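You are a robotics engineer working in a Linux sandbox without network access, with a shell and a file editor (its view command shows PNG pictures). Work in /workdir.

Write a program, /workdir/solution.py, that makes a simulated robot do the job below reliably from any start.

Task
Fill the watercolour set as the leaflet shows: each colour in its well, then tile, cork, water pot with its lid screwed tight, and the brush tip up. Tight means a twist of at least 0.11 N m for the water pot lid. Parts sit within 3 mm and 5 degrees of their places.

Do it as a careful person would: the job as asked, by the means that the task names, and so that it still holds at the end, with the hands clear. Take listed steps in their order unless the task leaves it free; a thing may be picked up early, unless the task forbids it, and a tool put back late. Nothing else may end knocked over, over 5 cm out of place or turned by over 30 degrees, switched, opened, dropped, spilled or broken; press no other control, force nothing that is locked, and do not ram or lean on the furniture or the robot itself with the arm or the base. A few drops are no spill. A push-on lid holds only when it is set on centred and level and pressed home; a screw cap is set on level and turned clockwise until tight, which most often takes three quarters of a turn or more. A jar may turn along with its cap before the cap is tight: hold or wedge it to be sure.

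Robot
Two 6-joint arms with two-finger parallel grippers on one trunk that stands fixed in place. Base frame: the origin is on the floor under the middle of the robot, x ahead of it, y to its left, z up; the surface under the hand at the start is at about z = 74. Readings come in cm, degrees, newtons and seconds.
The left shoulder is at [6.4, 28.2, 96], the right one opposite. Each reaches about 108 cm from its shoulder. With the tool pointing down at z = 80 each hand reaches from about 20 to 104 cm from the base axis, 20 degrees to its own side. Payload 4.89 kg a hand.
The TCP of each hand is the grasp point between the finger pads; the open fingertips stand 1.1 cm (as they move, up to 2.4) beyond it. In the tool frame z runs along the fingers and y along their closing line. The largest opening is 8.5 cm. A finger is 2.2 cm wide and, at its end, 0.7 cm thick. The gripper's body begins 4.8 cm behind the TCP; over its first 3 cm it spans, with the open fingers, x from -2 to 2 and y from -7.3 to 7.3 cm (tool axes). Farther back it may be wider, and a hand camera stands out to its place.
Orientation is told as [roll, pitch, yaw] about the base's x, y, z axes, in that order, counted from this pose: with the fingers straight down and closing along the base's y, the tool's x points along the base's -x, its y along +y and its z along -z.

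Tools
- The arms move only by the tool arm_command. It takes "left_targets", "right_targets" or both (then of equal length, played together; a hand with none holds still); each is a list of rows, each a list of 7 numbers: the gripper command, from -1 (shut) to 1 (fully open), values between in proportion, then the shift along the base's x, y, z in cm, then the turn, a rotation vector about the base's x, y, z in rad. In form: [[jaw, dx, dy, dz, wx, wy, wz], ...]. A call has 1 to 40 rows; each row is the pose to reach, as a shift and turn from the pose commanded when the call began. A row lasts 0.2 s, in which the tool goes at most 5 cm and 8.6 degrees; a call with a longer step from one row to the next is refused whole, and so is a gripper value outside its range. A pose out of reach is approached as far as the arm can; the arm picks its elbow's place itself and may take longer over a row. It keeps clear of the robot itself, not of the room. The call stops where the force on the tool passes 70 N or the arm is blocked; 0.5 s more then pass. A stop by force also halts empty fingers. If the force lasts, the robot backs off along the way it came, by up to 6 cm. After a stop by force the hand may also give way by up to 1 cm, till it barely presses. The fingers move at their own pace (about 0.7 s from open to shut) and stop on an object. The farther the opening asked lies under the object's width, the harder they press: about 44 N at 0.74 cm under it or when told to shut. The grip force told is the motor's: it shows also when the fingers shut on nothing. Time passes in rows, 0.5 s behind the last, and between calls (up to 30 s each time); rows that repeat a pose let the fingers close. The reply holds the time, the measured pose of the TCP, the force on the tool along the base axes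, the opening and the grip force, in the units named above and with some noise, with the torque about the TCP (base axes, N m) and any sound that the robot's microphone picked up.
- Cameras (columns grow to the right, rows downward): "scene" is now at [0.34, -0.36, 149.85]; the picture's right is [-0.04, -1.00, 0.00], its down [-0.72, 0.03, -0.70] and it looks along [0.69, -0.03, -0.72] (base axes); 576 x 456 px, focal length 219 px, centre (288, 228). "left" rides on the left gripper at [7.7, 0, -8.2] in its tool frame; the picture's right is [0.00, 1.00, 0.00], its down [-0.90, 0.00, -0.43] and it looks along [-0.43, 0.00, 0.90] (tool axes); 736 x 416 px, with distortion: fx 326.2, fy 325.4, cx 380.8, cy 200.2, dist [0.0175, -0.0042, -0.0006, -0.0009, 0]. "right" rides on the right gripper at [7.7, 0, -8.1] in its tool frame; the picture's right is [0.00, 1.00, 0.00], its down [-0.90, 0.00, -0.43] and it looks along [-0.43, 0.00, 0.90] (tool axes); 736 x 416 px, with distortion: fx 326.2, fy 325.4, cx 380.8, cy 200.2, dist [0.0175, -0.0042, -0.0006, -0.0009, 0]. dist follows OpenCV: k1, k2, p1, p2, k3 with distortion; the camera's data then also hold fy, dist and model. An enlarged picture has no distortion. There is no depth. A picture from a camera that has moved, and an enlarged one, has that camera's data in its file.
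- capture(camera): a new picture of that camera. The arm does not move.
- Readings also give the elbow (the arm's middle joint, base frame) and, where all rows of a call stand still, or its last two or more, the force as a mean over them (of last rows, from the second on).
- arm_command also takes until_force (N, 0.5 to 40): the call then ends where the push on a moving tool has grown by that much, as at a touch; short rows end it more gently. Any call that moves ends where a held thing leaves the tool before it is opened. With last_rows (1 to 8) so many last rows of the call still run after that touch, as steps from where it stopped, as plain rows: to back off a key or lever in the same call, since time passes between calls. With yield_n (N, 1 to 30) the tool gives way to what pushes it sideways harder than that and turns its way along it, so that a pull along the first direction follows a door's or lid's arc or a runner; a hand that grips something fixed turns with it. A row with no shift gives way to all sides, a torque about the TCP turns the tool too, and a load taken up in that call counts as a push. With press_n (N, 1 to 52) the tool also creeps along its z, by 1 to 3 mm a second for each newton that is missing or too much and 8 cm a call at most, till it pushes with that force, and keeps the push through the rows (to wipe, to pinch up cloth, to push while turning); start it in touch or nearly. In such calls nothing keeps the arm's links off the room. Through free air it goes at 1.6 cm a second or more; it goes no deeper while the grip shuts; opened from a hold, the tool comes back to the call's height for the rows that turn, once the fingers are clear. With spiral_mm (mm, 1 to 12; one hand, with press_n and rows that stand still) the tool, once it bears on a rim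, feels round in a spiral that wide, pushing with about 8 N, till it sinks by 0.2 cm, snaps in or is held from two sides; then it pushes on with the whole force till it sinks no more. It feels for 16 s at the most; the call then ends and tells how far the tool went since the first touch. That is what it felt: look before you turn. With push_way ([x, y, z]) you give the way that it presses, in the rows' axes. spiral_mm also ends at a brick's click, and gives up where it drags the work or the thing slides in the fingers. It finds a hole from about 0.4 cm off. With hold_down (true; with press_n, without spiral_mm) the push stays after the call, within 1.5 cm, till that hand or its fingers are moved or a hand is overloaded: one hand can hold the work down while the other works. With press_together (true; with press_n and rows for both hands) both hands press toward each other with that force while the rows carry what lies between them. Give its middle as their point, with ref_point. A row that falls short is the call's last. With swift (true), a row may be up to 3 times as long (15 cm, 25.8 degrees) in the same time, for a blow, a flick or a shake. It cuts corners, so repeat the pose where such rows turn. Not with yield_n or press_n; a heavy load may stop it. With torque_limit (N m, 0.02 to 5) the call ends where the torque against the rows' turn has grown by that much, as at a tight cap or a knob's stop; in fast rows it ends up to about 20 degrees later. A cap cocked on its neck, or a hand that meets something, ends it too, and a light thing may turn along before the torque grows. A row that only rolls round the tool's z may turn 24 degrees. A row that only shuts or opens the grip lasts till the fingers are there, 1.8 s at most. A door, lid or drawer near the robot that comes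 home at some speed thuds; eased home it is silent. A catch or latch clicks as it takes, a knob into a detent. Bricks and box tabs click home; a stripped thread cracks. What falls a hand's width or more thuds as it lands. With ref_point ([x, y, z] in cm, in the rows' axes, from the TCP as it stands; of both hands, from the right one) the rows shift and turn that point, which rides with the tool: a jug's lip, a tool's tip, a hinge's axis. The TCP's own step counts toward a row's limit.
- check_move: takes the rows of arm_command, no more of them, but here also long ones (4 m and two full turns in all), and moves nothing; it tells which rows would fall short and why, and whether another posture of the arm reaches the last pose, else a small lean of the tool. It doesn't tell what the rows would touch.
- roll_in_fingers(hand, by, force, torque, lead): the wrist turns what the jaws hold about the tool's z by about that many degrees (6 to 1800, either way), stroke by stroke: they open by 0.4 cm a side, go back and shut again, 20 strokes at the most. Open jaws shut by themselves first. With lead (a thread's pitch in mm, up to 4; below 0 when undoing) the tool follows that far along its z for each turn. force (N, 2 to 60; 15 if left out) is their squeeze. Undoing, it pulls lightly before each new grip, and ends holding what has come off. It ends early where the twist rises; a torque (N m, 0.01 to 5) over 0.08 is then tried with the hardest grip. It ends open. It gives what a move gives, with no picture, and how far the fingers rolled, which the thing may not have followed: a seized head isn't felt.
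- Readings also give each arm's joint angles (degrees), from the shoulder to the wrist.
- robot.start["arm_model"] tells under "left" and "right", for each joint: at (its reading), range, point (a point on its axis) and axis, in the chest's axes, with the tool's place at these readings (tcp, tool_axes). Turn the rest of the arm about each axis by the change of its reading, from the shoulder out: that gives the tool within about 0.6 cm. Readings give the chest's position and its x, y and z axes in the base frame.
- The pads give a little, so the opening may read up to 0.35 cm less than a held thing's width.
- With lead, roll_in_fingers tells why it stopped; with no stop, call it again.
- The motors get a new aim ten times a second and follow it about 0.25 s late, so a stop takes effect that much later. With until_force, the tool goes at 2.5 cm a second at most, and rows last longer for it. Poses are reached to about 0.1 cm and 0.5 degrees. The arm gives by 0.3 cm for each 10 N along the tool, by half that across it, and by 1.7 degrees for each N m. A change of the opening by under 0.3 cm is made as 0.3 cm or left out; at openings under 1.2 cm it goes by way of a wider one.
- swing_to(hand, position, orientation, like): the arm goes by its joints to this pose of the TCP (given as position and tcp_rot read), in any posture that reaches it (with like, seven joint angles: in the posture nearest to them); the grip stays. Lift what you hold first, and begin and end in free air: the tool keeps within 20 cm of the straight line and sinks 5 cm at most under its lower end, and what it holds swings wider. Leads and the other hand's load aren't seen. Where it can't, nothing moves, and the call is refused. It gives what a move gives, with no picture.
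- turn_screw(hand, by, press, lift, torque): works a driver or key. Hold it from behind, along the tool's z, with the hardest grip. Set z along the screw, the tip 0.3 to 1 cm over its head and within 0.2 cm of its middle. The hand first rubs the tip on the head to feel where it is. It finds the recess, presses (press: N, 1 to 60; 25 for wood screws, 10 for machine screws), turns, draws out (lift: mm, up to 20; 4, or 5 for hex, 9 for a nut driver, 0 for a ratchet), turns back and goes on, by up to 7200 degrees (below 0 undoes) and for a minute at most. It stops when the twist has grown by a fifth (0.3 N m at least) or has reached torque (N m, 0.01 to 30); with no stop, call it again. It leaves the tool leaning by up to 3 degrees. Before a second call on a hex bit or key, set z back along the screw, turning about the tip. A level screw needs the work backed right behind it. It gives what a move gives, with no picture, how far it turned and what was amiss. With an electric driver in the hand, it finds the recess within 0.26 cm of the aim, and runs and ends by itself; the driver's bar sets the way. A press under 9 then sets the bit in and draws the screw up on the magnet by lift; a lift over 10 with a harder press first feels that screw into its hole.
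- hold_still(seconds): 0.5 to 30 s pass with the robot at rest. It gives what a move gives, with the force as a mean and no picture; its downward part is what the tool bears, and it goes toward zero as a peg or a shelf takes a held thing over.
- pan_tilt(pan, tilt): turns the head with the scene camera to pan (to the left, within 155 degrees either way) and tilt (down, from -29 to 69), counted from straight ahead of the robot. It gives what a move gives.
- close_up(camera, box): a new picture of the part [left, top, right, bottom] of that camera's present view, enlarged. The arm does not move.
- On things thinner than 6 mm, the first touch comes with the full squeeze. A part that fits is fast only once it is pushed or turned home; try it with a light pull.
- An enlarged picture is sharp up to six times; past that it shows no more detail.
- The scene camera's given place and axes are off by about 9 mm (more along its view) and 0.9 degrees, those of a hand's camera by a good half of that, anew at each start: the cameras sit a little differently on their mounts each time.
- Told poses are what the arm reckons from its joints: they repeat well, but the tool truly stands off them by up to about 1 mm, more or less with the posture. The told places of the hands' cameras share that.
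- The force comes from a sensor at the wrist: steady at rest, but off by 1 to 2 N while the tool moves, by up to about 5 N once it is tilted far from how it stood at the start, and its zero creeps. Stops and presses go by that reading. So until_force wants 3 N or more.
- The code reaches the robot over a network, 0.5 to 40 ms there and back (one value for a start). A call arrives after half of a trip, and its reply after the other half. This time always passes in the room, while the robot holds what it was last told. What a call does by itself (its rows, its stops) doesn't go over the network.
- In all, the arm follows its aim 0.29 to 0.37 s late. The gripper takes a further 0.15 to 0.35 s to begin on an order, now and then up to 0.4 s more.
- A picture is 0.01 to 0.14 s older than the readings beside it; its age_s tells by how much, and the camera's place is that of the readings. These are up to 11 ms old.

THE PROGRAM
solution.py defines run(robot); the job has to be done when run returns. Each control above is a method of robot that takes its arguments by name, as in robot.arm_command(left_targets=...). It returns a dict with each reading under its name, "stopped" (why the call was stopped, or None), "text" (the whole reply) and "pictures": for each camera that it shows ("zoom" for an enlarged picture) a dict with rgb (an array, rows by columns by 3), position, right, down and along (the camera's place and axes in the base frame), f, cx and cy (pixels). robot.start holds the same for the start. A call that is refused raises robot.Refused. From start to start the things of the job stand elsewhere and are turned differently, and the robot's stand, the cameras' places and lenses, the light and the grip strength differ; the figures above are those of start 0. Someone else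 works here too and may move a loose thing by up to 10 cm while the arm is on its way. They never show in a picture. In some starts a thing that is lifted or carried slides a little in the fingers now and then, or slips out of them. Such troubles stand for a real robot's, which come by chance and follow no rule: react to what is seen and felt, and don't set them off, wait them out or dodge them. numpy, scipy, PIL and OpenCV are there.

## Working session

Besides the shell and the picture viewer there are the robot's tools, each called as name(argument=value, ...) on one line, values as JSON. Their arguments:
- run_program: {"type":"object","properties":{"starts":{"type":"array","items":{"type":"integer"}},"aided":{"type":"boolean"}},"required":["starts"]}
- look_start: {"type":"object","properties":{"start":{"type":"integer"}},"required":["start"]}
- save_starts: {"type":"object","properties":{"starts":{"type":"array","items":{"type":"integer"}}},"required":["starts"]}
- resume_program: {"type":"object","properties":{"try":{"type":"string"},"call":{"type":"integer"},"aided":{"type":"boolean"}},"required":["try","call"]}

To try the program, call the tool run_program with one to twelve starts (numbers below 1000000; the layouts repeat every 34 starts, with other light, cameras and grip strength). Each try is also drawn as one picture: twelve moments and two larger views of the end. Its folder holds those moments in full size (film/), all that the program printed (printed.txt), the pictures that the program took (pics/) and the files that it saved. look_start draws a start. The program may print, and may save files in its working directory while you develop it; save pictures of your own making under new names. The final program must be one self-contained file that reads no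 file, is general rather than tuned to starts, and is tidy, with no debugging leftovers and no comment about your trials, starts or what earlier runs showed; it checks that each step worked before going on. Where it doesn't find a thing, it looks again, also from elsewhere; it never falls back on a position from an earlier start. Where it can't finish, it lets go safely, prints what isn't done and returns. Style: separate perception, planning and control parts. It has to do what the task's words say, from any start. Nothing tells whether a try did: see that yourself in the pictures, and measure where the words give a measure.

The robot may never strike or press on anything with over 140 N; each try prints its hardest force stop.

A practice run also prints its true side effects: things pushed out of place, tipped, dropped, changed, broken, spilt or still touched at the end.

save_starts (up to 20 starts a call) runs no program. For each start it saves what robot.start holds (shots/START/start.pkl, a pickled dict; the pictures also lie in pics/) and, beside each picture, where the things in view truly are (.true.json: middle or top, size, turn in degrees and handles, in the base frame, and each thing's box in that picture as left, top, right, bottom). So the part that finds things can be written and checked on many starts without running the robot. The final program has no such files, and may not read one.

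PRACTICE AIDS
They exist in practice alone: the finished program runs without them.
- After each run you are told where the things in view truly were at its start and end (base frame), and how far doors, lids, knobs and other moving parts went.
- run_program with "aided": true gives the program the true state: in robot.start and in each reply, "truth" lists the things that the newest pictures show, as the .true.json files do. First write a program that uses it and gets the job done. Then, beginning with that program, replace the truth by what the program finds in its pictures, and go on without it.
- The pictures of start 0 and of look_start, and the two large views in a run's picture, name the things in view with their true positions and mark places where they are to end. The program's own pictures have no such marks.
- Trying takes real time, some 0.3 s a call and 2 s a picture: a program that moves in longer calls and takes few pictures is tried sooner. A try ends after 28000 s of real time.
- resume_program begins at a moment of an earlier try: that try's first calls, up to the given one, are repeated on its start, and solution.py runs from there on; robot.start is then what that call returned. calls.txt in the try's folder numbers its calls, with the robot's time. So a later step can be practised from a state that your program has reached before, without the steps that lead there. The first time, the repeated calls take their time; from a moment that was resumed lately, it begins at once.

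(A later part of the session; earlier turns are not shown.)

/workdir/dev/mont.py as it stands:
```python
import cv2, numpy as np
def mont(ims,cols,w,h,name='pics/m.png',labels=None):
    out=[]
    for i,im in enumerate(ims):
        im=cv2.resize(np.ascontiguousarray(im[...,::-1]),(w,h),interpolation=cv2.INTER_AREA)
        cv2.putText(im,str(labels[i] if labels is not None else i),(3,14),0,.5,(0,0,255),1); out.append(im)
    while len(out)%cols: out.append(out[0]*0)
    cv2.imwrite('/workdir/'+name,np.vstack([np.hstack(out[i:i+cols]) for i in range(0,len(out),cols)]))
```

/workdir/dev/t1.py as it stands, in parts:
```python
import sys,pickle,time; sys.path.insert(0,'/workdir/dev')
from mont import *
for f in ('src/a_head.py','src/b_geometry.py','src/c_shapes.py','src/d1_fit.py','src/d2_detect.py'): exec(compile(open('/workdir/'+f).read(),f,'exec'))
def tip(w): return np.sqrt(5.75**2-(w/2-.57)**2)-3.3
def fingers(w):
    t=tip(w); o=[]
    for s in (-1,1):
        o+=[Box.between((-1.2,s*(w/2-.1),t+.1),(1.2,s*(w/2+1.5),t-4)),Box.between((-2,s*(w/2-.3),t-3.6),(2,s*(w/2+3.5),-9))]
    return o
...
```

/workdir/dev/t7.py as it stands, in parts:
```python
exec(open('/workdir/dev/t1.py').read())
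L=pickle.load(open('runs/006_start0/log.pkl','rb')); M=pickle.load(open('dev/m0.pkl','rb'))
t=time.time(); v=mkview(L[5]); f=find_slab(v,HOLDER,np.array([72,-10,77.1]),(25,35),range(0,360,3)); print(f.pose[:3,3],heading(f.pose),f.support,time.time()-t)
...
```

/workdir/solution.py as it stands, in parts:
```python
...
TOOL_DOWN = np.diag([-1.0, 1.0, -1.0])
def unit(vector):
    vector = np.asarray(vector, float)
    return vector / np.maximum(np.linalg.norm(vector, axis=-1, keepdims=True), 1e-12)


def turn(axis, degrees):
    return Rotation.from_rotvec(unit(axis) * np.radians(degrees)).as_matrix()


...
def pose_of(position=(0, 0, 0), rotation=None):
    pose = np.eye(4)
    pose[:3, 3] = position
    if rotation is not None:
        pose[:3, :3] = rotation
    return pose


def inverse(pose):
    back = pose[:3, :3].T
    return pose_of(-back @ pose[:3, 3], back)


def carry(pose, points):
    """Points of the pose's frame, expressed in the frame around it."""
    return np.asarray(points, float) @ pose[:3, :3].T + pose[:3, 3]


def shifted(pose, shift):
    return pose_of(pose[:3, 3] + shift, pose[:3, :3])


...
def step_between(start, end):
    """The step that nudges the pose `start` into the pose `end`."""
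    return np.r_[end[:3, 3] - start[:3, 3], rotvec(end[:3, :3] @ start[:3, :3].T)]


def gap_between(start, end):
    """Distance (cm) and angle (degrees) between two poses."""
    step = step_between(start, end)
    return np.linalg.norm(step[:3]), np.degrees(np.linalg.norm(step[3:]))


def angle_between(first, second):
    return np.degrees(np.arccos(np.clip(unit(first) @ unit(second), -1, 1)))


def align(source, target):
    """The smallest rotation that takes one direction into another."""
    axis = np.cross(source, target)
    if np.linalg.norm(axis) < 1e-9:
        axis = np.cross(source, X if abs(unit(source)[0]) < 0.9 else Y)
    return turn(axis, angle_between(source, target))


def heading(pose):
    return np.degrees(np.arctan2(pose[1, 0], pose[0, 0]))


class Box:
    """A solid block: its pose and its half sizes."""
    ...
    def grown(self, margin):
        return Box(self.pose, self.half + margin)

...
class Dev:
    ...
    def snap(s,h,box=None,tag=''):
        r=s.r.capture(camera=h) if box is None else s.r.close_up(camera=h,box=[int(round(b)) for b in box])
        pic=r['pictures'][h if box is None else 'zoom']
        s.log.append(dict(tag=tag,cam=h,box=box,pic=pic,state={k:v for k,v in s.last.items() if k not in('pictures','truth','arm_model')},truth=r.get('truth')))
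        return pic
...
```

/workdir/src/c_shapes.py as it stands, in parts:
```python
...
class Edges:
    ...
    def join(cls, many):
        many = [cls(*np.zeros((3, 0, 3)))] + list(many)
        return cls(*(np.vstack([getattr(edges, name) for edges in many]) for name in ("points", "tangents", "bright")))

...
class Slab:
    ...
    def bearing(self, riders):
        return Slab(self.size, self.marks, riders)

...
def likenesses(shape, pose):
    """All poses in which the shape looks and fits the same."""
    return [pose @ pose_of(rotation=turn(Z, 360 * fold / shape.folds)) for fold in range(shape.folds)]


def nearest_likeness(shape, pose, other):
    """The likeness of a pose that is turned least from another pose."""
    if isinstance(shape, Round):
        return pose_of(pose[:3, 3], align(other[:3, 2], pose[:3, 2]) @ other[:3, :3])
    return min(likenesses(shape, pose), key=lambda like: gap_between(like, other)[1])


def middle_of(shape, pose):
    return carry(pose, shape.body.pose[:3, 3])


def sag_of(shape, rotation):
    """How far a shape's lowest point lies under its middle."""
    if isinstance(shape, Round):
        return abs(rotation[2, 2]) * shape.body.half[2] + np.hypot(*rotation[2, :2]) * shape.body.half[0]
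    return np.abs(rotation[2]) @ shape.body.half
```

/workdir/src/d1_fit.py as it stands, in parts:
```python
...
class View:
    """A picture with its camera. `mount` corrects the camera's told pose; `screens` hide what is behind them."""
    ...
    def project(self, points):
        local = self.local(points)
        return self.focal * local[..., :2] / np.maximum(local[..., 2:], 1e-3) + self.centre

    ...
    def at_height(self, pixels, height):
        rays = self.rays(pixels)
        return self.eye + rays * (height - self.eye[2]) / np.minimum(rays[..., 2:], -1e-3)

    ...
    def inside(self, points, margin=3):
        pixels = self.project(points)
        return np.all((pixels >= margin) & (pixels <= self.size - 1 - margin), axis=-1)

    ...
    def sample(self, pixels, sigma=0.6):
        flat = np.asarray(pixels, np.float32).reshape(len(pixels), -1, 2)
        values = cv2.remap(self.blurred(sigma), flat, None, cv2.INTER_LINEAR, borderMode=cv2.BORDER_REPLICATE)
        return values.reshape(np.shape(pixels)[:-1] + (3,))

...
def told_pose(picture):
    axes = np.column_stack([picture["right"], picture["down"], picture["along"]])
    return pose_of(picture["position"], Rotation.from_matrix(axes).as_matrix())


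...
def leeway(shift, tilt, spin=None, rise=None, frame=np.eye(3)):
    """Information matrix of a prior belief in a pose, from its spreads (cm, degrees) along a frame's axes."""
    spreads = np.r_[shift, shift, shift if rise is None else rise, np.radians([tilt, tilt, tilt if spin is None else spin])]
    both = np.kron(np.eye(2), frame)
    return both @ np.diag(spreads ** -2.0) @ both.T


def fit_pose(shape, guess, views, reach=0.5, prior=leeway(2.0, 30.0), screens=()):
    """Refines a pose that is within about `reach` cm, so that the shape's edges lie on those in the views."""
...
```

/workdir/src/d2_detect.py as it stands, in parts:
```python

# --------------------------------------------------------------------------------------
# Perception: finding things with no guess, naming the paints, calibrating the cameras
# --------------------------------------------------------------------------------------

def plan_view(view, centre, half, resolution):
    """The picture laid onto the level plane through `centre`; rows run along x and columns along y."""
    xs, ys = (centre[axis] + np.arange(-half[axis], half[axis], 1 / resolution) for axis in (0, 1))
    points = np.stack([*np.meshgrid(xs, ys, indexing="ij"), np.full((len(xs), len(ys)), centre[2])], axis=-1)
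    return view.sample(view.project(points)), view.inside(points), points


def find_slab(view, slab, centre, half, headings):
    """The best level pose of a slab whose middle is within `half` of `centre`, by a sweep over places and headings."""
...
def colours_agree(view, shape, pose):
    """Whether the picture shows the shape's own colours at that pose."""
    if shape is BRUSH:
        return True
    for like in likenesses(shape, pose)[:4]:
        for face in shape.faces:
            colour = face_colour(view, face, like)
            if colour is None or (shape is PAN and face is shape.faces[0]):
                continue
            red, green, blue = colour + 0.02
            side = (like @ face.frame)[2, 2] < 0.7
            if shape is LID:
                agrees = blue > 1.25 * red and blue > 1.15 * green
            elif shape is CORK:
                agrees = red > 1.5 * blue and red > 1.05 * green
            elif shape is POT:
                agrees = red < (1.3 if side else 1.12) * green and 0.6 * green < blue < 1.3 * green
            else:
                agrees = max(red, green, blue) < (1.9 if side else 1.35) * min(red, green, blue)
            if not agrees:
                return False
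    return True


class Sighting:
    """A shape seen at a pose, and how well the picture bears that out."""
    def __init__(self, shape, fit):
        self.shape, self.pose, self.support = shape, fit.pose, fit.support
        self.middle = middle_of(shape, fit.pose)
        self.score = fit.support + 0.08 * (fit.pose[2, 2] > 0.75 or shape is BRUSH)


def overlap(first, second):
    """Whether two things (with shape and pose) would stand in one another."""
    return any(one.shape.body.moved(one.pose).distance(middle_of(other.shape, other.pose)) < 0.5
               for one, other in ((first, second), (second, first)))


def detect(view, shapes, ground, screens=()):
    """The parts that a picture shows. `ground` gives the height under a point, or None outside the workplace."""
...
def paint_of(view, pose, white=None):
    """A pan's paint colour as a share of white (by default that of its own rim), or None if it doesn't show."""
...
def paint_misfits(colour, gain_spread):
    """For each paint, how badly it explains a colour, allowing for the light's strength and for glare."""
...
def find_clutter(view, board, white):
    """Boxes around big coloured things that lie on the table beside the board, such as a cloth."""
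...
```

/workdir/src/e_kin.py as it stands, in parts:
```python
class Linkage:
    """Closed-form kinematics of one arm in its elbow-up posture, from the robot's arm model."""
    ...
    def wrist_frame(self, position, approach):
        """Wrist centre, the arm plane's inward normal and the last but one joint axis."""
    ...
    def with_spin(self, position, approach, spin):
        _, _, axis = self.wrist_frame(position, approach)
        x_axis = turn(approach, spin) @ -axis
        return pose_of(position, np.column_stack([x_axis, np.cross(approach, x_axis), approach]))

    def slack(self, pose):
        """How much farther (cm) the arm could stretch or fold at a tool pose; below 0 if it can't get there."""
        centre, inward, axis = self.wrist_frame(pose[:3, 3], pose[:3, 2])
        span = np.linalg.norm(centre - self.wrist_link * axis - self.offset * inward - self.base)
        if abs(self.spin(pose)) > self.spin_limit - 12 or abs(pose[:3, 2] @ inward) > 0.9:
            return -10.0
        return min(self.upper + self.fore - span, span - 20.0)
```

```bash
cd /workdir; python3 - <<'EOF'
s=open('src/d2_detect.py').read()
s=s.replace("agrees = red > 1.5 * blue and red > 1.05 * green","agrees = red > (1.6 if side else 1.9) * blue and red > 1.1 * green")
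s=s.replace("fit.support + 0.08 *","fit.support + 0.15 *")
open('src/d2_detect.py','w').write(s)
EOF
cat > src/d3_world.py <<'EOF'

# --------------------------------------------------------------------------------------
# What is known about the workplace
# --------------------------------------------------------------------------------------

class Thing:
    """A part: its shape and pose, the name of its place once it sits there, and what was seen of its paint."""

    def __init__(self, shape, pose):
        self.shape, self.pose = shape, pose
        self.seated_as = None
        self.distant_misfits = np.zeros(len(PAINTS))
        self.close_misfits = []

    def boxes(self):
        return [box.moved(self.pose) for box in self.shape.boxes]

    def misfits(self):
        if self.close_misfits:
            return np.mean(self.close_misfits, axis=0) + 0.2 * np.minimum(self.distant_misfits, 40)
        return 0.5 * np.minimum(self.distant_misfits, 40)


class Workplace:
    """The board with the furniture around it, the holder and the parts."""

    def __init__(self, board, holder):
        self.board, self.holder = board, holder
        self.things, self.clutter = [], []

    @property
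    def table_height(self):
        return self.board[2, 3] - BOARD_SIZE[2]

    def leaflet(self):
        """The leaflet leans back behind the board's far edge."""
        foot = self.board @ pose_of((17.1, 0, -0.35), turn(Y, 30))
        return Box.between((0, -21, -1), (6, 21, 30)).moved(foot)

    def furniture(self):
        drop = -BOARD_SIZE[2]
        table, wall = Box.between((-60, -90, drop - 20), (60, 90, drop)), Box.between((33, -90, drop), (60, 90, 90))
        brush_rest = [Box.between((10.7, y - 0.42, 0), (12.9, y + 0.42, 1.1)) for y in (-1.5, 4.6)]
        return [box.moved(self.board) for box in [table, wall, BOARD.body] + brush_rest] + [self.leaflet()] + self.clutter

    def obstacles(self, without=None):
        boxes = [box for thing in self.things if thing is not without for box in thing.boxes()]
        return self.furniture() + [HOLDER.body.moved(self.holder)] + boxes

    def ground(self, point):
        """The height of the surface under a point, or None where no part can lie."""
        x, y, _ = carry(inverse(self.board), point)
        if not (-42 < x < 27 and abs(y) < 58) or (x > 17.5 and abs(y) < 21):
            return None
        for slab, pose in ((HOLDER, self.holder), (BOARD, self.board)):
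            if np.all(np.abs(carry(inverse(pose), point)[:2]) < slab.body.half[:2]):
                return pose[2, 3]
        return self.table_height

    def seated(self, name):
        return next((thing for thing in self.things if thing.seated_as == name), None)

    def loose(self, shape=None):
        return [thing for thing in self.things if thing.seated_as is None and shape in (None, thing.shape)]

    def seat(self, name):
        """The pose in which a part is to end."""
        if name == "lid":
            return pose_of(carry(self.seated("pot").pose, Z * (POT.size[2] + 0.1)), self.holder[:3, :3])
        return self.holder @ pose_of(np.r_[PLACES[name], -(HOLE_DEPTH if name == "brush" else WELL_DEPTH)])

    def filled_holder(self):
        back = inverse(self.holder)
        return HOLDER.bearing([(thing.shape, back @ thing.pose) for thing in self.things if thing.seated_as])

    def move_holder(self, pose):
        level = pose_of(pose[:3, 3], turn(Z, heading(pose)))
        for thing in self.things:
            if thing.seated_as:
                thing.pose = level @ inverse(self.holder) @ thing.pose
        self.holder = level

    def named(self, name):
        """The loose thing that is likeliest to be the named part, or None."""
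        things = self.loose(SHAPES[name])
        if name not in PAINTS or not things:
            return things[0] if things else None
        wanted = [index for index, colour in enumerate(PAINTS) if not self.seated(colour)]
        misfits = np.array([thing.misfits() for thing in things])
        for row, column in zip(*linear_sum_assignment(misfits[:, wanted])):
            if list(PAINTS)[wanted[column]] == name:
                thing = things[row]
                doubt = misfits[row, wanted[column]] - misfits[row, wanted].min()
                certain = len(things) == len(wanted) and all(other.close_misfits for other in things)
                return thing if not thing.close_misfits or doubt < 8 or certain else None
        return None
EOF
cat > src/f_plan.py <<'EOF'

def fingertip(opening):
    """How far the fingertips stand beyond the TCP; they swing forward as they close."""
    return np.sqrt(5.75 ** 2 - (opening / 2 - 0.57) ** 2) - 3.3


def finger_screens(opening, margin):
    """Boxes in the tool frame that cover the fingers as the cameras see them."""
    tip, half = fingertip(opening), opening / 2
    return [box for sign in (-1, 1) for box in (
        Box.between((-1.25, sign * (half - margin), tip + 0.15), (1.25, sign * (half + 1.55), tip - 4)),
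        Box.between((-2.0, sign * (half - 0.3), tip - 3.9), (2.0, sign * (half + 3.5), -9)))]


def hand_spheres(opening):
    """Spheres (x, y, z, radius) in the tool frame that cover the gripper, with room to spare away from the fingers."""
    tip, half = fingertip(opening), opening / 2
    spheres = []
    for sign in (-1, 1):
        for x, back in itertools.product((-1.05, -0.5, 0, 0.5, 1.05), (0, 0.6, 1.3, 2.2, 3.2)):
            thickness = 0.75 if back < 0.5 or abs(x) > 1 else 1.3
            spheres += [(x, sign * half, tip - back, 0.05), (x, sign * (half + thickness), tip - back, 0.05)]
        knuckle = np.linspace((half + 2.3, tip - 4.6), (5.8 + 0.2 * half, -7 - 0.35 * half), 4)
        spheres += [(x, sign * y, z, 1.2) for x in (-1.1, 1.1) for y, z in knuckle]
        spheres += [(0, sign * 2.3, z, 2.5) for z in (-6.8, -9)] + [(-4.3, sign, z, 2.0) for z in (-9, -11)]
    spheres += [(0, 0, z, 4.4) for z in (-13, -16.5, -20)] + [(8.4, 0, -9.6, 2.6), (5.3, 0, -11, 1.6)]
    return np.array(spheres)


def load_spheres(shape, in_hand):
    """Spheres in the tool frame on the outline of a held part."""
    grid = np.array(list(itertools.product(np.linspace(-1, 1, 3), np.linspace(-1, 1, 3), np.linspace(-1, 1, 5))))
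    points = carry(in_hand @ shape.body.pose, grid * shape.body.half)
    return np.column_stack([points, np.zeros(len(points))])


class Obstacles:
    """Many boxes, for quick tests of clearance."""

    def __init__(self, boxes):
        self.centres = np.array([box.pose[:3, 3] for box in boxes])
        self.axes = np.array([box.pose[:3, :3] for box in boxes])
        self.halves = np.array([box.half for box in boxes])

    def clearance(self, spheres):
        excess = np.abs((spheres[None, :, :3] - self.centres[:, None]) @ self.axes) - self.halves[:, None]
        distance = np.sqrt((np.maximum(excess, 0) ** 2).sum(axis=2)) + np.minimum(excess.max(axis=2), 0)
        return (distance - spheres[:, 3]).min()


class Grip:
    """A way to hold a part: the tool's pose in the part's frame, the width between the pads, and how awkward it is."""

    def __init__(self, tips, closing, approach, width, cost=0.0):
        rotation = np.column_stack([np.cross(closing, approach), closing, approach])
        self.pose = pose_of(tips - approach * fingertip(width), rotation)
        self.width, self.cost = width, cost


def block_grip(shape, closing, approach, floors, slide=0.0):
    """A grip over a part's middle whose fingertips stay above floors, given as (normal, height over that face)."""
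    across = np.cross(closing, approach)
    tips = shape.body.pose[:3, 3] + slide * across
    for normal, height in floors:
        level = shape.body.pose[:3, 3] @ normal - np.abs(normal) @ shape.body.half + height + 1.05 * abs(across @ normal)
        tips = tips + normal * (level - tips @ normal)
    return Grip(tips, closing, approach, np.abs(closing) @ shape.size, cost=2 * abs(slide))


def seating_grips(shape):
    """Grips with which a part can be put into its place."""
    if shape is BRUSH:
        for angle, depth in itertools.product((45, 52, 38), (0.9, 0.4, -0.25)):
            approach = turn(Y, angle) @ -Z
            yield Grip(Z * 3.6 + approach * depth, Y, approach, shape.size[0], cost=3 * (0.9 - depth))
        return
    height = {LID: 0.3, POT: 1.1, CORK: 0.9}.get(shape, WELL_DEPTH + 0.12)
    for closing in (Y, X) if shape.folds == 2 else (Y,):
        for pitch in (0,) if shape is LID else (0, 8, -8, 16, -16):
            if np.abs(closing) @ shape.size < 7:
                grip = block_grip(shape, closing, turn(closing, pitch) @ -Z, [(Z, height)])
                grip.cost = abs(pitch) / 8 + 0.5 * (closing is X)
                yield grip


def moving_grips(shape, up, new_up):
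    """Grips for moving a part that lies with one axis up to where it lies with another."""
    if shape is BRUSH:
        yield from seating_grips(shape)
    elif up @ new_up < 0.5:
        closing = np.cross(up, new_up)
        for angle in (45, 38, 52) if np.abs(closing) @ shape.size < 7 else ():
            yield block_grip(shape, closing, turn(closing, angle) @ -up, [(up, 0.25), (new_up, 0.25)])
    else:
        height = max(0.4, np.abs(up) @ shape.size - (2.0 if shape is POT else 0.9))
        closings = [sign * axis for axis in (X, Y, Z) for sign in (1, -1) if abs(axis @ up) < 0.5]
        for closing, pitch, slide in itertools.product(closings, (0, 12, -12, 24, -24, 36, -36), (0, 0.7, -0.7)):
            if np.abs(closing) @ shape.size < 7 and (closing is closings[0] or shape.folds == 2 or abs(up[2]) < 0.5):
                yield block_grip(shape, closing, turn(closing, pitch) @ -up, [(up, height * np.cos(np.radians(pitch)) ** 2)], slide)


def up_axis(pose):
    """The axis of a part that points upward most."""
    index = np.abs(pose[2, :3]).argmax()
    return np.eye(3)[index] * np.sign(pose[2, index])


class Transfer:
    """One arm's move of a part: the grip, how far the jaws open for it, and where to (None for the part's place)."""

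    def __init__(self, side, tool, grip, opening, cost, stop=None):
        self.side, self.tool, self.grip, self.opening, self.cost, self.stop = side, tool, grip, opening, cost, stop


class Planner:
    """Chooses viewpoints, grips, stops on the table and paths."""

    def __init__(self, linkages, cameras, place):
        self.linkages, self.cameras, self.place = linkages, cameras, place

    def clearance(self, side, tool, spheres, obstacles):
        moved = np.column_stack([carry(tool, spheres[:, :3]), spheres[:, 3]])
        return obstacles.clearance(np.vstack([moved, self.linkages[side].wrist_spheres(tool)]))

    def strain(self, side, tool, openings, obstacles):
        """The cost of working at a tool pose, coming along the tool and leaving upward; infinite if it can't be done."""
        linkage = self.linkages[side]
        backed = tool @ pose_of(-Z * STAND_OFF)
        slack = min(linkage.slack(pose) for pose in (tool, backed, shifted(tool, 6 * Z)))
        if slack < 0.8 or tool[2, 2] > -0.45:
            return np.inf
        clearance = np.inf
        for pose, opening in [(tool, opening) for opening in openings] + [(backed, openings[0])]:
            clearance = min(clearance, self.clearance(side, pose, hand_spheres(opening), obstacles))
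            if clearance < 0:
                return np.inf
        return angle_between(tool[:3, 2], -Z) / 12 + abs(linkage.spin(tool)) / 60 + 2 / slack + 4 * max(0, 0.3 - clearance)

    def best_tool(self, side, poses, grip_pose, openings, obstacles):
        """The least strain, with its tool pose, of a grip on any of several poses of a part."""
        tools = [pose @ grip_pose for pose in poses]
        return min(((self.strain(side, tool, openings, obstacles), tool) for tool in tools), key=lambda pair: pair[0])

    def pickup(self, side, shape, pose, grip, obstacles):
        """The best way for one arm to take a part with a grip, or None."""
        poses = likenesses(shape, pose)
        if shape is BRUSH:
            poses = [like for like in poses if abs((like @ grip.pose)[2, 1]) < 0.55]
        elif up_axis(pose)[2] == 0:
            poses = [pose]
        for room, extra in ((1.8, 0.0), (1.1, 1.0), (0.7, 3.0)):
            opening = min(grip.width + room, MAX_OPENING)
            cost, tool = self.best_tool(side, poses, grip.pose, (opening, grip.width), obstacles)
            if np.isfinite(cost):
                return Transfer(side, tool, grip, opening, cost + extra + grip.cost)
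        return None

    def seatings(self, name, obstacles):
        """Each arm and grip with which the named part can be put into its place, with the cost, cheapest first."""
        shape, found = SHAPES[name], []
        seats = likenesses(shape, self.place.seat(name))
        for side, grip in itertools.product(self.linkages, seating_grips(shape)):
            cost, _ = self.best_tool(side, seats, grip.pose, (grip.width + RELEASE,), obstacles)
            if np.isfinite(cost):
                found.append((cost, side, grip))
        return sorted(found, key=lambda seating: seating[0] + seating[2].cost)

    def direct(self, shape, pose, seatings, obstacles):
        """The cheapest transfer straight from a pose into the place, or None."""
        best = None
        for cost, side, grip in seatings if shape is BRUSH or pose[2, 2] > 0.75 else ():
            if best and cost + grip.cost > best.cost:
                break
            transfer = self.pickup(side, shape, pose, grip, obstacles)
            if transfer:
                transfer.cost += cost
                best = transfer if not best or transfer.cost < best.cost else best
        return best

    def stops(self, shape, up, near, obstacles_above):
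        """Poses in which a part can be set down with an axis up on free, flat ground; the nearest first."""
        board, spots = self.place.board, []
        for x, y in itertools.product(np.arange(-34, 11, 4.0), np.arange(-36, 37, 4.0)):
            point = carry(board, (x, y, 0))
            room = np.linalg.norm(shape.size) / 2 + 1.0
            if abs(x + BOARD_SIZE[0] / 2) > room and abs(y) + room < BOARD_SIZE[1] / 2:
                point[2] = board[2, 3] if x > -BOARD_SIZE[0] / 2 else self.place.table_height
                free = obstacles_above.clearance(np.array([[*point[:2], point[2] + 1.0, room]]))
                if free > 2.0:
                    spots.append((np.linalg.norm(point - near) + 3 * max(0, 6 - free), point))
        for _, point in sorted(spots, key=lambda spot: spot[0])[:60]:
            for angle in (0, 90, 180, 270, 45, 135, 225, 315):
                rotation = turn(Z, heading(board) + angle) @ align(up, Z)
                middle = point + Z * sag_of(shape, rotation)
                yield pose_of(middle - rotation @ shape.body.pose[:3, 3], rotation)

    def ways_up(self, shape, pose):
        """The axes that a part may have up at its next stop, on its way to standing upright."""
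        up = up_axis(pose)
        if shape is BRUSH:
            return [X, -X]
        return [Y, -Y] if up[2] < 0 else [Z]

    def transfer(self, thing, name):
        """The next move of a part: into its place if one arm can do that, else to a stop that brings it nearer."""
        obstacles = Obstacles(self.place.obstacles(without=thing))
        seatings = self.seatings(name, obstacles)
        direct = self.direct(thing.shape, thing.pose, seatings, obstacles)
        if direct or not seatings:
            return direct
        pickups = []
        for up in self.ways_up(thing.shape, thing.pose):
            for side, grip in itertools.product(self.linkages, moving_grips(thing.shape, up_axis(thing.pose), up)):
                pickup = self.pickup(side, thing.shape, thing.pose, grip, obstacles)
                if pickup:
                    pickups.append((pickup, up))
        best = None
        for side in self.linkages:
            own = sorted((pair for pair in pickups if pair[0].side == side), key=lambda pair: pair[0].cost)
            for pickup, up in own[:4]:
                cost, pickup.stop = self.stop_for(thing, name, side, pickup.grip.pose, pickup.grip.width, [up], seatings)
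                pickup.cost += cost
                if pickup.stop is not None and (best is None or pickup.cost < best.cost):
                    best = pickup
                if cost < 100:
                    break
        return best

    def stop_for(self, thing, name, side, grip_pose, width, ups, seatings=None):
        """The cost and pose of the best stop for a part held with a grip; one that leads straight on is preferred."""
        shape = thing.shape
        boxes = self.place.obstacles(without=thing)
        obstacles = Obstacles(boxes)
        standing = Obstacles([box for box in boxes if box.corners()[:, 2].max() > self.place.board[2, 3] + 0.2])
        seatings = self.seatings(name, obstacles) if seatings is None else seatings
        near = (self.place.seat(name)[:3, 3] + thing.pose[:3, 3]) / 2
        options = []
        for up in ups:
            good = 0
            for stop in self.stops(shape, up, near, standing):
                cost = self.strain(side, stop @ grip_pose, (width + 1.2,), obstacles)
                if np.isfinite(cost):
                    onward = self.direct(shape, stop, seatings[:6], obstacles)
                    options.append((cost + (onward.cost if onward else 100) + np.linalg.norm(stop[:3, 3] - near) / 15, stop))
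                    good += bool(onward) or (up[2] == 0 and shape is not BRUSH)
                    if good >= 12:
                        break
        return min(options, key=lambda option: option[0], default=(np.inf, None))

    def viewpoint(self, side, target, distance, direction, yaw):
        """The tool pose from which the hand camera sees a target from a direction, clear of the fingers."""
        camera = self.cameras[side]
        sight = camera[:3, :3] @ unit((0, -0.17, 1))
        rotation = turn(Z, yaw) @ TOOL_DOWN
        rotation = align(rotation @ sight, -direction) @ rotation
        return pose_of(target + distance * direction - rotation @ camera[:3, 3], rotation)

    def viewpoints(self, side, target, distances, leans, yaws):
        """All the viewpoints on a target that an arm can take, each with its direction and its strain."""
        obstacles, spheres = Obstacles(self.place.obstacles()), hand_spheres(MAX_OPENING)
        linkage, found = self.linkages[side], []
        for distance, lean, azimuth, yaw in itertools.product(distances, leans, range(0, 360, 30), yaws):
            direction = turn(Z, azimuth) @ turn(Y, lean) @ Z
            tool = self.viewpoint(side, target, distance, direction, yaw)
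            tilt = angle_between(tool[:3, 2], -Z)
            if tilt < 50 and linkage.slack(tool) > 1.5 and self.clearance(side, tool, spheres, obstacles) > 1.5:
                found.append((tool, direction, tilt / 20 + abs(linkage.spin(tool)) / 90 + (distance - distances[0]) / 8))
        return found

    def calibration_views(self, side, count=5):
        """Viewpoints on the holder that differ as much as they can in the hand's orientation."""
        options = self.viewpoints(side, self.place.holder[:3, 3], (30, 38), (18, 32, 45), (-110, -55, 0, 55, 110))
        chosen = [min(options, key=lambda option: option[2])[0]] if options else []
        while chosen and len(chosen) < count:
            chosen.append(max(options, key=lambda option: min(gap_between(option[0], tool)[1] for tool in chosen)
                              - 10 * option[2])[0])
        return sorted(chosen, key=self.linkages[side].spin)

    def inspection_views(self, side, thing, tool):
        """Two viewpoints on a part from different directions, not far from the tool pose that will take it."""
        middle, yaw = middle_of(thing.shape, thing.pose), heading(tool) - 180
        yaws = (0, -40, 40) if tool[2, 2] > -0.8 else (yaw, (yaw + 180) % 360 / 2 - 90, 0)
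        options = self.viewpoints(side, middle, (21, 28), (15, 28, 42), yaws)
        top = thing.pose[:3, 2]
        lying = abs(top[2]) < 0.6 and thing.shape is not BRUSH

        def cost(pair):
            (_, first, first_strain), (_, second, second_strain) = pair
            if lying:
                sight = 12 * max(0, 0.4 - first @ top) + 12 * max(0, 0.4 + second @ top)
            else:
                sight = sum(max(0, angle_between(way, Z if top[2] < 0.6 else top) - 35) / 10 for way in (first, second))
            return first_strain + second_strain + sight + max(0, 40 - angle_between(first, second)) / 4

        options = sorted(options, key=lambda option: option[2])[:70]
        pair = min(itertools.permutations(options, 2), key=cost, default=())
        return sorted((option[0] for option in pair), key=lambda view: -gap_between(view, tool)[1])

    def path(self, side, start, goal, opening, load=None, without=None):
        """Corner poses from start to goal: up, across at the lowest safe height, and down. None if there is none."""
        linkage, obstacles = self.linkages[side], Obstacles(self.place.obstacles(without))
        spheres = hand_spheres(opening) if load is None else np.vstack([hand_spheres(opening), load])
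        far = np.linalg.norm((goal - start)[:2, 3]) > 5

        def raised(pose, level):
            lowest = (carry(pose, spheres[:, :3])[:, 2] - spheres[:, 3]).min()
            return shifted(pose, Z * max(0.0, level - lowest))

        first = self.place.board[2, 3] + (POT.height + 0.8 if far else 1.0)
        for pull, rise in itertools.product((0, 12), (0, 1.2, 2.5, 4, 6, 9, 13, 18)):
            corners = [raised(start, first + rise), raised(goal, first + rise)]
            if pull:
                halfway = linkage.between(*corners, 0.5)
                inward = unit((linkage.base - halfway[:3, 3]) * (1, 1, 0))
                corners.insert(1, raised(shifted(halfway, pull * inward), first + rise))
            poses = corners[:1] + [pose for leg in zip(corners, corners[1:]) for pose in linkage.steps(*leg, 2.0)]
            if all(linkage.slack(pose, spare=3) > 0.2 and self.clearance(side, pose, spheres, obstacles) > 0.6 for pose in poses):
                return corners + [goal]
        return None
EOF
python3 - <<'EOF'
s=open('src/e_kin.py').read()
s='''
# --------------------------------------------------------------------------------------
# Planning
# --------------------------------------------------------------------------------------

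MAX_OPENING = 8.52
RELEASE = 0.7
STAND_OFF = 3.5

'''+s
s=s.replace('def slack(self, pose):','def slack(self, pose, spare=15):').replace('self.spin_limit - 12','self.spin_limit - spare')
s+='''
    def wrist_spheres(self, pose):
        """Spheres (x, y, z, radius) that cover the wrist's housings and the forearm's end."""
        centre, inward, axis = self.wrist_frame(pose[:3, 3], pose[:3, 2])
        bend = centre - self.wrist_link * axis
        points = [centre, centre - 3 * pose[:3, 2], bend, bend - 3 * axis, bend - self.offset * inward]
        return np.column_stack([points, np.full(len(points), 6.0)])

    def between(self, start, end, share):
        """A pose on the way from start to end, along which the last joint stays inside its range."""
        position, approach = (start[:3, column] + share * (end - start)[:3, column] for column in (3, 2))
        return self.with_spin(position, unit(approach), self.spin(start) + share * (self.spin(end) - self.spin(start)))

    def steps(self, start, end, stride, degrees=8.0):
        """Poses from start (left out) to end, no farther apart than a stride and some degrees."""
        count = max(1, int(abs(self.spin(end) - self.spin(start)) / degrees))
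        while True:
            poses = [self.between(start, end, (index + 1) / count) for index in range(count)]
            longest = np.max([gap_between(*pair) for pair in zip([start] + poses, poses)], axis=0)
            excess = (longest / (stride, degrees)).max()
            if excess <= 1:
                return poses
            count = max(count + 1, int(count * excess))
'''
open('src/e_kin.py','w').write(s)
EOF
cat > src/g_rig.py <<'EOF'

# --------------------------------------------------------------------------------------
# Control: the robot's arms and cameras
# --------------------------------------------------------------------------------------

SIDES = ("right", "left")


class Setback(Exception):
    """A step didn't work as planned; the robot has to look again."""


class Rig:
    """The robot: its latest readings, its calibrated cameras and its moves."""

    def __init__(self, robot):
        self.robot, self.readings = robot, robot.start
        pictures = robot.start["pictures"]
        self.lenses = {camera: {key: value for key, value in picture.items()} for camera, picture in pictures.items()}
        self.linkages = {side: Linkage(robot.start, side) for side in SIDES}
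        self.cameras = {side: inverse(self.tool(side)) @ told_pose(pictures[side]) for side in SIDES}
        self.mounts = {camera: np.eye(4) for camera in pictures}
        self.openings = {side: MAX_OPENING for side in SIDES}
        self.held_width = dict.fromkeys(SIDES)

    def tool(self, side):
        rotation = Rotation.from_euler("xyz", self.readings[side + "_tcp_rot"], degrees=True).as_matrix()
        return pose_of(self.readings[side + "_position"], rotation @ TOOL_DOWN)

    def opening(self, side):
        return self.readings[side + "_grip_width"]

    def force(self, side):
        return np.array(self.readings[side + "_contact_force"])

    def call(self, control, **arguments):
        """Runs a control that gives readings, and tells why it stopped early, if it did."""
        try:
            self.readings = getattr(self.robot, control)(**arguments)
        except self.robot.Refused as refusal:
            raise Setback(f"the robot refused {control}: {refusal}") from refusal
        return self.readings["stopped"]

    def move(self, side, corners, opening=None, stride=4.5, settle=2, **options):
        """Moves the tool through corner poses; tells why it stopped early, if it did."""
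        if opening is not None:
            self.openings[side] = float(np.clip(opening, 0, MAX_OPENING))
        jaw = 2 * self.openings[side] / MAX_OPENING - 1
        origin = self.tool(side)
        poses, last = [], origin
        for corner in corners:
            if max(gap_between(last, corner)) > 1e-3:
                poses += poses[-1:] + self.linkages[side].steps(last, corner, stride)
                last = corner
        poses += [last] * settle
        while poses:
            count = 1
            while count < min(len(poses), 40) and gap_between(origin, poses[count])[1] < 160:
                count += 1
            rows = [[jaw] + step_between(origin, pose).tolist() for pose in poses[:count]]
            stopped = self.call("arm_command", **{side + "_targets": rows}, **options)
            if stopped:
                return stopped
            origin, poses = poses[count - 1], poses[count:]
        return None

    def set_jaws(self, side, opening):
        self.move(side, [], opening, settle=3)

    def screens(self):
        """Boxes around the fingers of both hands."""
        boxes = []
        for side in SIDES:
            width = self.held_width[side]
            screens = finger_screens(self.opening(side), 0.15) if width is None else finger_screens(width, -0.06)
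            boxes += [box.moved(self.tool(side)) for box in screens]
        return boxes

    def view(self, picture, camera):
        return View(picture, camera, self.mounts[camera], self.screens())

    def tool_in(self, view):
        """The tool's pose at the moment of a hand camera's picture."""
        return view.told @ inverse(self.cameras[view.camera])

    def look(self, camera):
        picture = self.robot.capture(camera=camera)["pictures"][camera]
        self.lenses[camera] = picture
        return self.view(picture, camera)

    def frame_of(self, camera, points):
        """The box, in a camera's plain picture, around some points."""
        lens = self.lenses[camera]
        pose = told_pose(lens) if camera == "scene" else self.tool(camera) @ self.cameras[camera]
        local = carry(inverse(pose @ self.mounts[camera]), points)
        pixels = lens["f"] * local[:, :2] / np.maximum(local[:, 2:], 1.0) + (lens["cx"], lens["cy"])
        return pixels.min(axis=0), pixels.max(axis=0)

    def enlarged(self, camera, centre, zoom):
        size = np.array(self.lenses[camera]["rgb"].shape[1::-1])
        half = np.floor(size / zoom / 2)
        centre = np.round(np.clip(centre, half, size - half))
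        box = [int(value) for value in np.r_[centre - half, centre + half]]
        return self.robot.close_up(camera=camera, box=box)["pictures"]["zoom"]

    def look_at(self, camera, box, most=4.0):
        """An enlarged picture that shows a whole box."""
        low, high = self.frame_of(camera, box.corners())
        zoom = np.clip((self.lenses[camera]["rgb"].shape[1::-1] / (high - low)).min(), 1.1, most)
        return self.view(self.enlarged(camera, (low + high) / 2, zoom), camera)

    def panorama(self, corners, focal):
        """One sharp picture of an area, pieced together from enlarged pictures of the head camera."""
        self.look("scene")
        lens = self.lenses["scene"]
        size = np.array(lens["rgb"].shape[1::-1])
        zoom = min(6.0, focal / lens["f"])
        low, high = (np.clip(corner, 0, size) for corner in self.frame_of("scene", corners))
        piece = size / zoom
        counts = np.maximum(np.ceil((high - low) / (piece - 4)), 1).astype(int)
        centres = [np.linspace(low[axis] + piece[axis] / 2 - 1, high[axis] - piece[axis] / 2 + 1, counts[axis]) for axis in (0, 1)]
        whole = dict(lens, f=lens["f"] * zoom, cx=(lens["cx"] - low[0]) * zoom, cy=(lens["cy"] - low[1]) * zoom)
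        whole["rgb"] = np.zeros(tuple(((high - low) * zoom).astype(int)[::-1]) + (3,), np.uint8)
        for centre in itertools.product(*centres):
            part = self.enlarged("scene", np.array(centre), zoom)
            scale = whole["f"] / part["f"]
            shift = [whole[key] - 0.5 - scale * (part[key] - 0.5) for key in ("cx", "cy")]
            matrix = np.column_stack([scale * np.eye(2), shift])
            warped = cv2.warpAffine(part["rgb"], matrix, whole["rgb"].shape[1::-1], flags=cv2.INTER_CUBIC, borderMode=cv2.BORDER_REPLICATE)
            covered = cv2.warpAffine(np.ones(part["rgb"].shape[:2], np.uint8), matrix, whole["rgb"].shape[1::-1], flags=cv2.INTER_NEAREST)
            whole["rgb"][covered > 0] = warped[covered > 0]
        return self.view(whole, "scene")

    def face(self, point):
        """Turns the head toward a point."""
        way = point - told_pose(self.lenses["scene"])[:3, 3]
        pan, tilt = np.degrees([np.arctan2(way[1], way[0]), np.arctan2(-way[2], np.hypot(*way[:2]))])
        self.call("pan_tilt", pan=float(pan), tilt=float(tilt))
EOF
cat > src/h_job.py <<'EOF'

# --------------------------------------------------------------------------------------
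# Control: the job, step by step
# --------------------------------------------------------------------------------------

class Load:
    """A part in a hand, with its pose in the tool frame."""

    def __init__(self, side, thing, name, in_hand, width):
        self.side, self.thing, self.name, self.in_hand, self.width = side, thing, name, in_hand, width
        self.shape = thing.shape

    def tool_for(self, pose):
        return pose @ inverse(self.in_hand)


class Job:
    def __init__(self, robot):
        self.rig = Rig(robot)
        self.place = self.planner = self.load = self.working = None

    # Moving about

    def parking_pose(self, side):
        outward = self.rig.linkages[side].outward
        return pose_of((36, 54 * outward, 108), turn(Z, 20 * outward) @ TOOL_DOWN)

    def park(self):
        if self.working:
            self.travel(self.working, self.parking_pose(self.working))
            self.working = None

    def travel(self, side, goal, opening=None, settle=2):
        """Takes a hand, with what it holds, to a pose; the other arm is out of the way."""
        if self.working != side:
            self.park()
        self.working = side
        rig, load = self.rig, self.load
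        spheres = load_spheres(load.shape, load.in_hand) if load else None
        width = load.width if load else max(rig.opening(side), opening or 0)
        corners = self.planner.path(side, rig.tool(side), goal, width, spheres, load.thing if load else None)
        if corners is None:
            raise Setback("there is no free path")
        stopped = rig.move(side, corners, opening, 3.5 if load else 4.5, settle)
        if stopped or gap_between(rig.tool(side), goal)[0] > 0.6:
            raise Setback(f"the hand didn't arrive: {stopped}")

    # Getting to know the workplace

    def start(self):
        rig = self.rig
        for side in SIDES:
            rig.move(side, [self.parking_pose(side)])
        board, holder = self.find_set()
        self.place = Workplace(board, holder)
        self.planner = Planner(rig.linkages, rig.cameras, self.place)
        rig.face(board[:3, 3] - 10 * X)
        overview = self.overview()
        self.calibrate(overview)
        self.take_stock(overview)

    def find_set(self):
        """Rough poses of the board and the holder; the head looks round till it sees them."""
        for azimuth in (0, -35, 35, -70, 70):
            centre = turn(Z, azimuth) @ (72, 0, TABLE_HEIGHT + BOARD_SIZE[2] + HOLDER_SIZE[2])
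            self.rig.face(centre)
            view = self.rig.panorama(Box(pose_of(centre, turn(Z, azimuth)), (33, 66, 0)).corners(), 650)
            holder = find_slab(view, HOLDER, centre, (28, 45), range(0, 360, 3))
            board = find_slab(view, BOARD, holder.pose[:3, 3] - Z * HOLDER_SIZE[2], (12, 28), np.arange(-45, 45, 1.5) + azimuth)
            note("find_set", holder.support, board.support)
            if holder.support > 0.6 and board.support > 0.45:
                return board.pose, holder.pose
        raise Setback("the holder isn't in sight")

    def overview(self):
        area = Box.between((-40, -52, 0), (26, 52, 2)).moved(self.place.board)
        return self.rig.panorama(area.corners(), 1250)

    def calibrate(self, overview):
        """Finds how the cameras sit on their mounts, from views of the holder."""
        rig, place = self.rig, self.place
        views = [overview]
        for side in SIDES[::-1]:
            for tool in self.planner.calibration_views(side):
                self.travel(side, tool)
                views.append(rig.look_at(side, HOLDER.body.moved(place.holder).grown(-2 * (X + Y)), most=1.5))
        fits = []
        for view in views:
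            rough = find_slab(view, HOLDER, place.holder[:3, 3], (13, 13), heading(place.holder) + np.arange(-45, 46, 3))
            fits.append(fit_pose(HOLDER, rough.pose, [view], 0.15, leeway(2.0, 3.0)))
        note("calibration", [round(fit.support, 2) for fit in fits])
        good = [(view, fit) for view, fit in zip(views, fits) if fit.support > 0.6]
        holder, mounts = calibrate(*zip(*good), pose_of(good[-1][1].pose[:3, 3], turn(Z, heading(good[-1][1].pose))))
        rig.mounts.update(mounts)
        overview.pose = overview.told @ rig.mounts["scene"]
        place.move_holder(holder)
        board = find_slab(overview, BOARD, np.r_[place.board[:2, 3], holder[2, 3] - HOLDER_SIZE[2]], (4, 4), heading(place.board) + np.arange(-3, 3.1)).pose
        place.board = pose_of(board[:3, 3], turn(Z, heading(board)))
        place.board[:3, 3] = overview.at_height(overview.project(board[:3, 3]), holder[2, 3] - HOLDER_SIZE[2])
        note("holder", holder[:3, 3], heading(holder), "board", place.board[:3, 3], heading(place.board))

    def table_white(self, view):
        """The colour that white has in a picture, judged from the table in front of the board."""
        points = carry(self.place.board, [(x, y, -BOARD_SIZE[2]) for x in range(-30, -17, 2) for y in range(-30, 31, 2)])
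        return 1.12 * np.median(view.sample(view.project(points[view.inside(points)]), 2.4), axis=0)

    def take_stock(self, view):
        """Brings the list of loose things up to date from an overview."""
        place = self.place
        place.clutter = find_clutter(view, place.board, self.table_white(view))
        place.things = [thing for thing in place.things if thing.seated_as or self.still_there(view, thing)]
        self.add_sightings(view)

    def still_there(self, view, thing):
        fit = fit_pose(thing.shape, thing.pose, [view], 0.3, leeway(0.3, 2.0, rise=0.1))
        return fit.support > 0.6

    def add_sightings(self, view):
        place = self.place
        shapes = [shape for shape in (PAN, TILE, CORK, POT, LID, BRUSH) if self.missing(shape)]
        for sighting in detect(view, shapes, place.ground):
            if sighting.support > 0.62 and self.missing(sighting.shape) and not any(overlap(sighting, thing) for thing in place.things):
                thing = Thing(sighting.shape, sighting.pose)
                colour = paint_of(view, thing.pose) if thing.shape is PAN else None
                if colour is not None:
                    thing.distant_misfits = paint_misfits(colour, 0.15)
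                place.things.append(thing)
                note("seen", thing, sighting.support, colour)

    def missing(self, shape):
        """Whether fewer things of a shape are known than the set has."""
        return sum(thing.shape is shape for thing in self.place.things) < list(SHAPES.values()).count(shape)

    def survey(self):
        """Looks over the whole workplace again, with the arms out of the way."""
        self.park()
        view = self.overview()
        self.refind_holder(view)
        self.take_stock(view)

    def refind_holder(self, view):
        """Follows the holder if a picture shows that it has been moved."""
        place = self.place
        slab = place.filled_holder()
        here = fit_pose(slab, place.holder, [view], 0.3, leeway(0.3, 0.2, spin=1.0, rise=0.1))
        if here.support < 0.7:
            there = find_slab(view, slab, place.holder[:3, 3], (14, 14), heading(place.holder) + np.arange(-60, 61, 3))
            there = fit_pose(slab, pose_of(np.r_[there.pose[:2, 3], place.holder[2, 3]], turn(Z, heading(there.pose))), [view], 0.7, leeway(1.0, 0.2, spin=3.0, rise=0.05))
            note("refind holder", here.support, there.support, there.pose[:3, 3])
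            if there.support > max(0.6, here.support + 0.1):
                place.move_holder(there.pose)

    def search(self, name):
        """Looks for a part with the head camera, and then from above with the hands' cameras."""
        self.survey()
        for y, x in itertools.product((-38, -19, 0, 19, 38), (10, -8, -26)):
            if self.place.named(name):
                return
            point = carry(self.place.board, (x, y, 0))
            options = [(strain + 0.5 * (side != self.working), side, tool) for side in SIDES
                       for tool, _, strain in self.planner.viewpoints(side, point, (32,), (12, 28), (-30, 0, 30))]
            if options:
                _, side, tool = min(options, key=lambda option: option[0])
                self.travel(side, tool, MAX_OPENING)
                self.add_sightings(self.rig.look_at(side, Box(pose_of(point), (11, 16, 1))))

    # Taking a part

    def inspect(self, thing, side, tool):
        """Measures a part from two directions; tells the pictures that it used."""
        views = []
        for viewpoint in self.planner.inspection_views(side, thing, tool):
            self.travel(side, viewpoint, MAX_OPENING)
            views.append(self.rig.look_at(side, thing.shape.body.moved(thing.pose).grown(2.2), most=3.0))
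        screens = self.screens_around(thing)
        guesses = [thing.pose]
        for view in views:
            guesses += [sighting.pose for sighting in detect(view, [thing.shape], self.place.ground, screens)
                        if np.linalg.norm(sighting.middle - middle_of(thing.shape, thing.pose)) < 2.5]
        if thing.shape is PAN and thing.pose[2, 2] < 0.7:
            guesses += [guess @ pose_of(Z * PAN.size[2], turn(X, 180)) for guess in guesses]
        sightings = [Sighting(thing.shape, fit_pose(thing.shape, guess, views, 0.5, screens=screens)) for guess in guesses]
        sightings = [sighting for sighting in sightings if all(colours_agree(view, thing.shape, sighting.pose) for view in views)]
        best = max(sightings, key=lambda sighting: sighting.score, default=None)
        fit = best and fit_pose(thing.shape, best.pose, views, 0.15, screens=screens)
        note("inspect", thing, fit and fit.supports, len(guesses), fit and Thing(thing.shape, fit.pose))
        if not fit or len(fit.supports) < 2 or min(fit.supports) < 0.5 or fit.support < 0.6:
            self.place.things.remove(thing)
            raise Setback("a part isn't where it was seen")
        thing.pose = fit.pose
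        if thing.shape is PAN:
            colours = [paint_of(view, thing.pose) for view in views]
            thing.close_misfits += [paint_misfits(colour, 0.08) for colour in colours if colour is not None]
            note("colours", colours)
        return views

    def screens_around(self, thing):
        """Boxes of what stands near a thing and may hide it."""
        middle = middle_of(thing.shape, thing.pose)
        near = [other for other in self.place.things if other is not thing and 2.5 < np.linalg.norm(other.pose[:3, 3] - middle) < 12]
        return [box.grown(0.1) for other in near for box in other.boxes()] + [HOLDER.body.moved(self.place.holder)]

    def pick(self, thing, name, transfer, views):
        """Takes a part, after a last look from just above it."""
        rig, side, shape, grip = self.rig, transfer.side, thing.shape, transfer.grip
        self.travel(side, transfer.tool @ pose_of(-Z * STAND_OFF), transfer.opening)
        view = rig.look_at(side, shape.body.moved(thing.pose).grown(1.0))
        screens = self.screens_around(thing)
        fit = fit_pose(shape, thing.pose, views + [view], 0.2, leeway(0.3, 5.0), screens)
        last = fit_pose(shape, fit.pose, [view], 0.2, leeway(0.1, 1.0, rise=0.03), screens)
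        note("last look", fit.supports, last.support, step_between(thing.pose, last.pose))
        if last.support < 0.5:
            raise Setback("the part has moved")
        tool = nearest_likeness(shape, last.pose, thing.pose) @ inverse(thing.pose) @ transfer.tool
        thing.pose = tool @ inverse(grip.pose)
        if rig.move(side, [tool @ pose_of(-Z * (STAND_OFF - 0.5)), tool], stride=0.5, until_force=6.0):
            raise Setback("a finger touched something on the way down")
        rig.set_jaws(side, grip.width - 0.9)
        note("gripped", rig.opening(side), grip.width, rig.readings[side + "_grasp_force"], step_between(tool, rig.tool(side)))
        self.load = Load(side, thing, name, inverse(grip.pose), grip.width)
        rig.held_width[side] = grip.width
        self.check_hold()
        if rig.move(side, [shifted(rig.tool(side), 1.5 * Z)], stride=0.75):
            raise Setback("the part didn't come up")
        self.measure_load([self.look_at_load()])

    def check_hold(self):
        load = self.load
        if not -0.45 < self.rig.opening(load.side) - load.width < 0.3:
            raise Setback("the part isn't held as it should be")

    def look_at_load(self):
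        load = self.load
        return self.rig.look_at(load.side, load.shape.body.moved(self.rig.tool(load.side) @ load.in_hand).grown(0.8))

    def measure_load(self, views):
        """Finds how the part sits in the fingers."""
        self.check_hold()
        load = self.load
        tool = self.rig.tool_in(views[-1])
        spreads = np.r_[0.5, 0.08, 0.5, np.radians([0.7, 10.0, 0.7])]
        axes = np.kron(np.eye(2), tool[:3, :3])
        prior = axes @ np.diag(spreads ** -2.0) @ axes.T
        screens = [HOLDER.body.moved(self.place.holder).grown(-0.05)]
        fit = fit_pose(load.shape, tool @ load.in_hand, views, 0.25, prior, screens)
        if fit.support < 0.75:
            middle = pose_of(middle_of(load.shape, load.in_hand))
            for x, z, pitch in itertools.product((0, -0.5, 0.5), (0, 0.4), (0, -12, 12, -25, 25)):
                slid = pose_of((x, 0, z)) @ middle @ pose_of(rotation=turn(Y, pitch)) @ inverse(middle) @ load.in_hand
                other = fit_pose(load.shape, tool @ slid, views, 0.4, prior, screens)
                fit = other if other.support > fit.support + 0.03 else fit
        note("in hand", fit.supports, step_between(load.in_hand, inverse(tool) @ fit.pose))
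        if fit.support < 0.45:
            raise Setback("the part doesn't show in the fingers")
        load.in_hand = nearest_likeness(load.shape, inverse(tool) @ fit.pose, load.in_hand)
        load.thing.pose = tool @ load.in_hand

    # Putting a part down

    def let_go(self, room):
        """Opens the fingers and draws the hand back."""
        rig, load = self.rig, self.load
        load.thing.pose = rig.tool(load.side) @ load.in_hand
        rig.set_jaws(load.side, load.width + room)
        self.load, rig.held_width[load.side] = None, None
        rig.move(load.side, [rig.tool(load.side) @ pose_of(-Z * STAND_OFF)], stride=1.2)

    def set_down(self, stop):
        """Sets the held part down on flat ground."""
        rig, load = self.rig, self.load
        self.travel(load.side, load.tool_for(shifted(stop, 1.2 * Z)))
        self.measure_load([self.look_at_load()])
        if rig.move(load.side, [load.tool_for(shifted(stop, 0.5 * Z))], stride=0.5, settle=1):
            raise Setback("the part met something on the way down")
        rig.move(load.side, [load.tool_for(shifted(stop, -0.3 * Z))], stride=0.1, settle=0, until_force=4.0)
        self.let_go(1.2)
        load.thing.pose = stop

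    def seat_for_load(self):
        """Which of the like poses of the place suits the grip, as a turn in the place's frame; None if none does."""
        load = self.load
        obstacles = Obstacles([box.grown(-0.15) for box in self.place.obstacles(without=load.thing)])
        seat = self.place.seat(load.name)
        cost, tool = self.planner.best_tool(load.side, likenesses(load.shape, seat), inverse(load.in_hand), (load.width + RELEASE,), obstacles)
        return inverse(seat) @ tool @ load.in_hand if np.isfinite(cost) else None

    def measure_holder(self, views):
        place = self.place
        screens = [box.grown(0.25) for thing in place.things for box in thing.boxes()
                   if np.linalg.norm(thing.pose[:3, 3] - place.holder[:3, 3]) < 28]
        prior = leeway(0.3, 0.15, spin=1.0, rise=0.2)
        fit = fit_pose(HOLDER, place.holder, views, 0.25, prior, screens)
        note("holder", fit.supports, step_between(place.holder, fit.pose))
        if fit.support < 0.5:
            raise Setback("the holder isn't where it was")
        place.move_holder(fit.pose)

    def sight(self):
        """Measures the held part and its place in the same pictures."""
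        side = self.load.side
        views = [self.rig.look(side), self.look_at_load()]
        self.measure_load(views[1:])
        self.measure_holder(views)
        if self.load.name == "lid":
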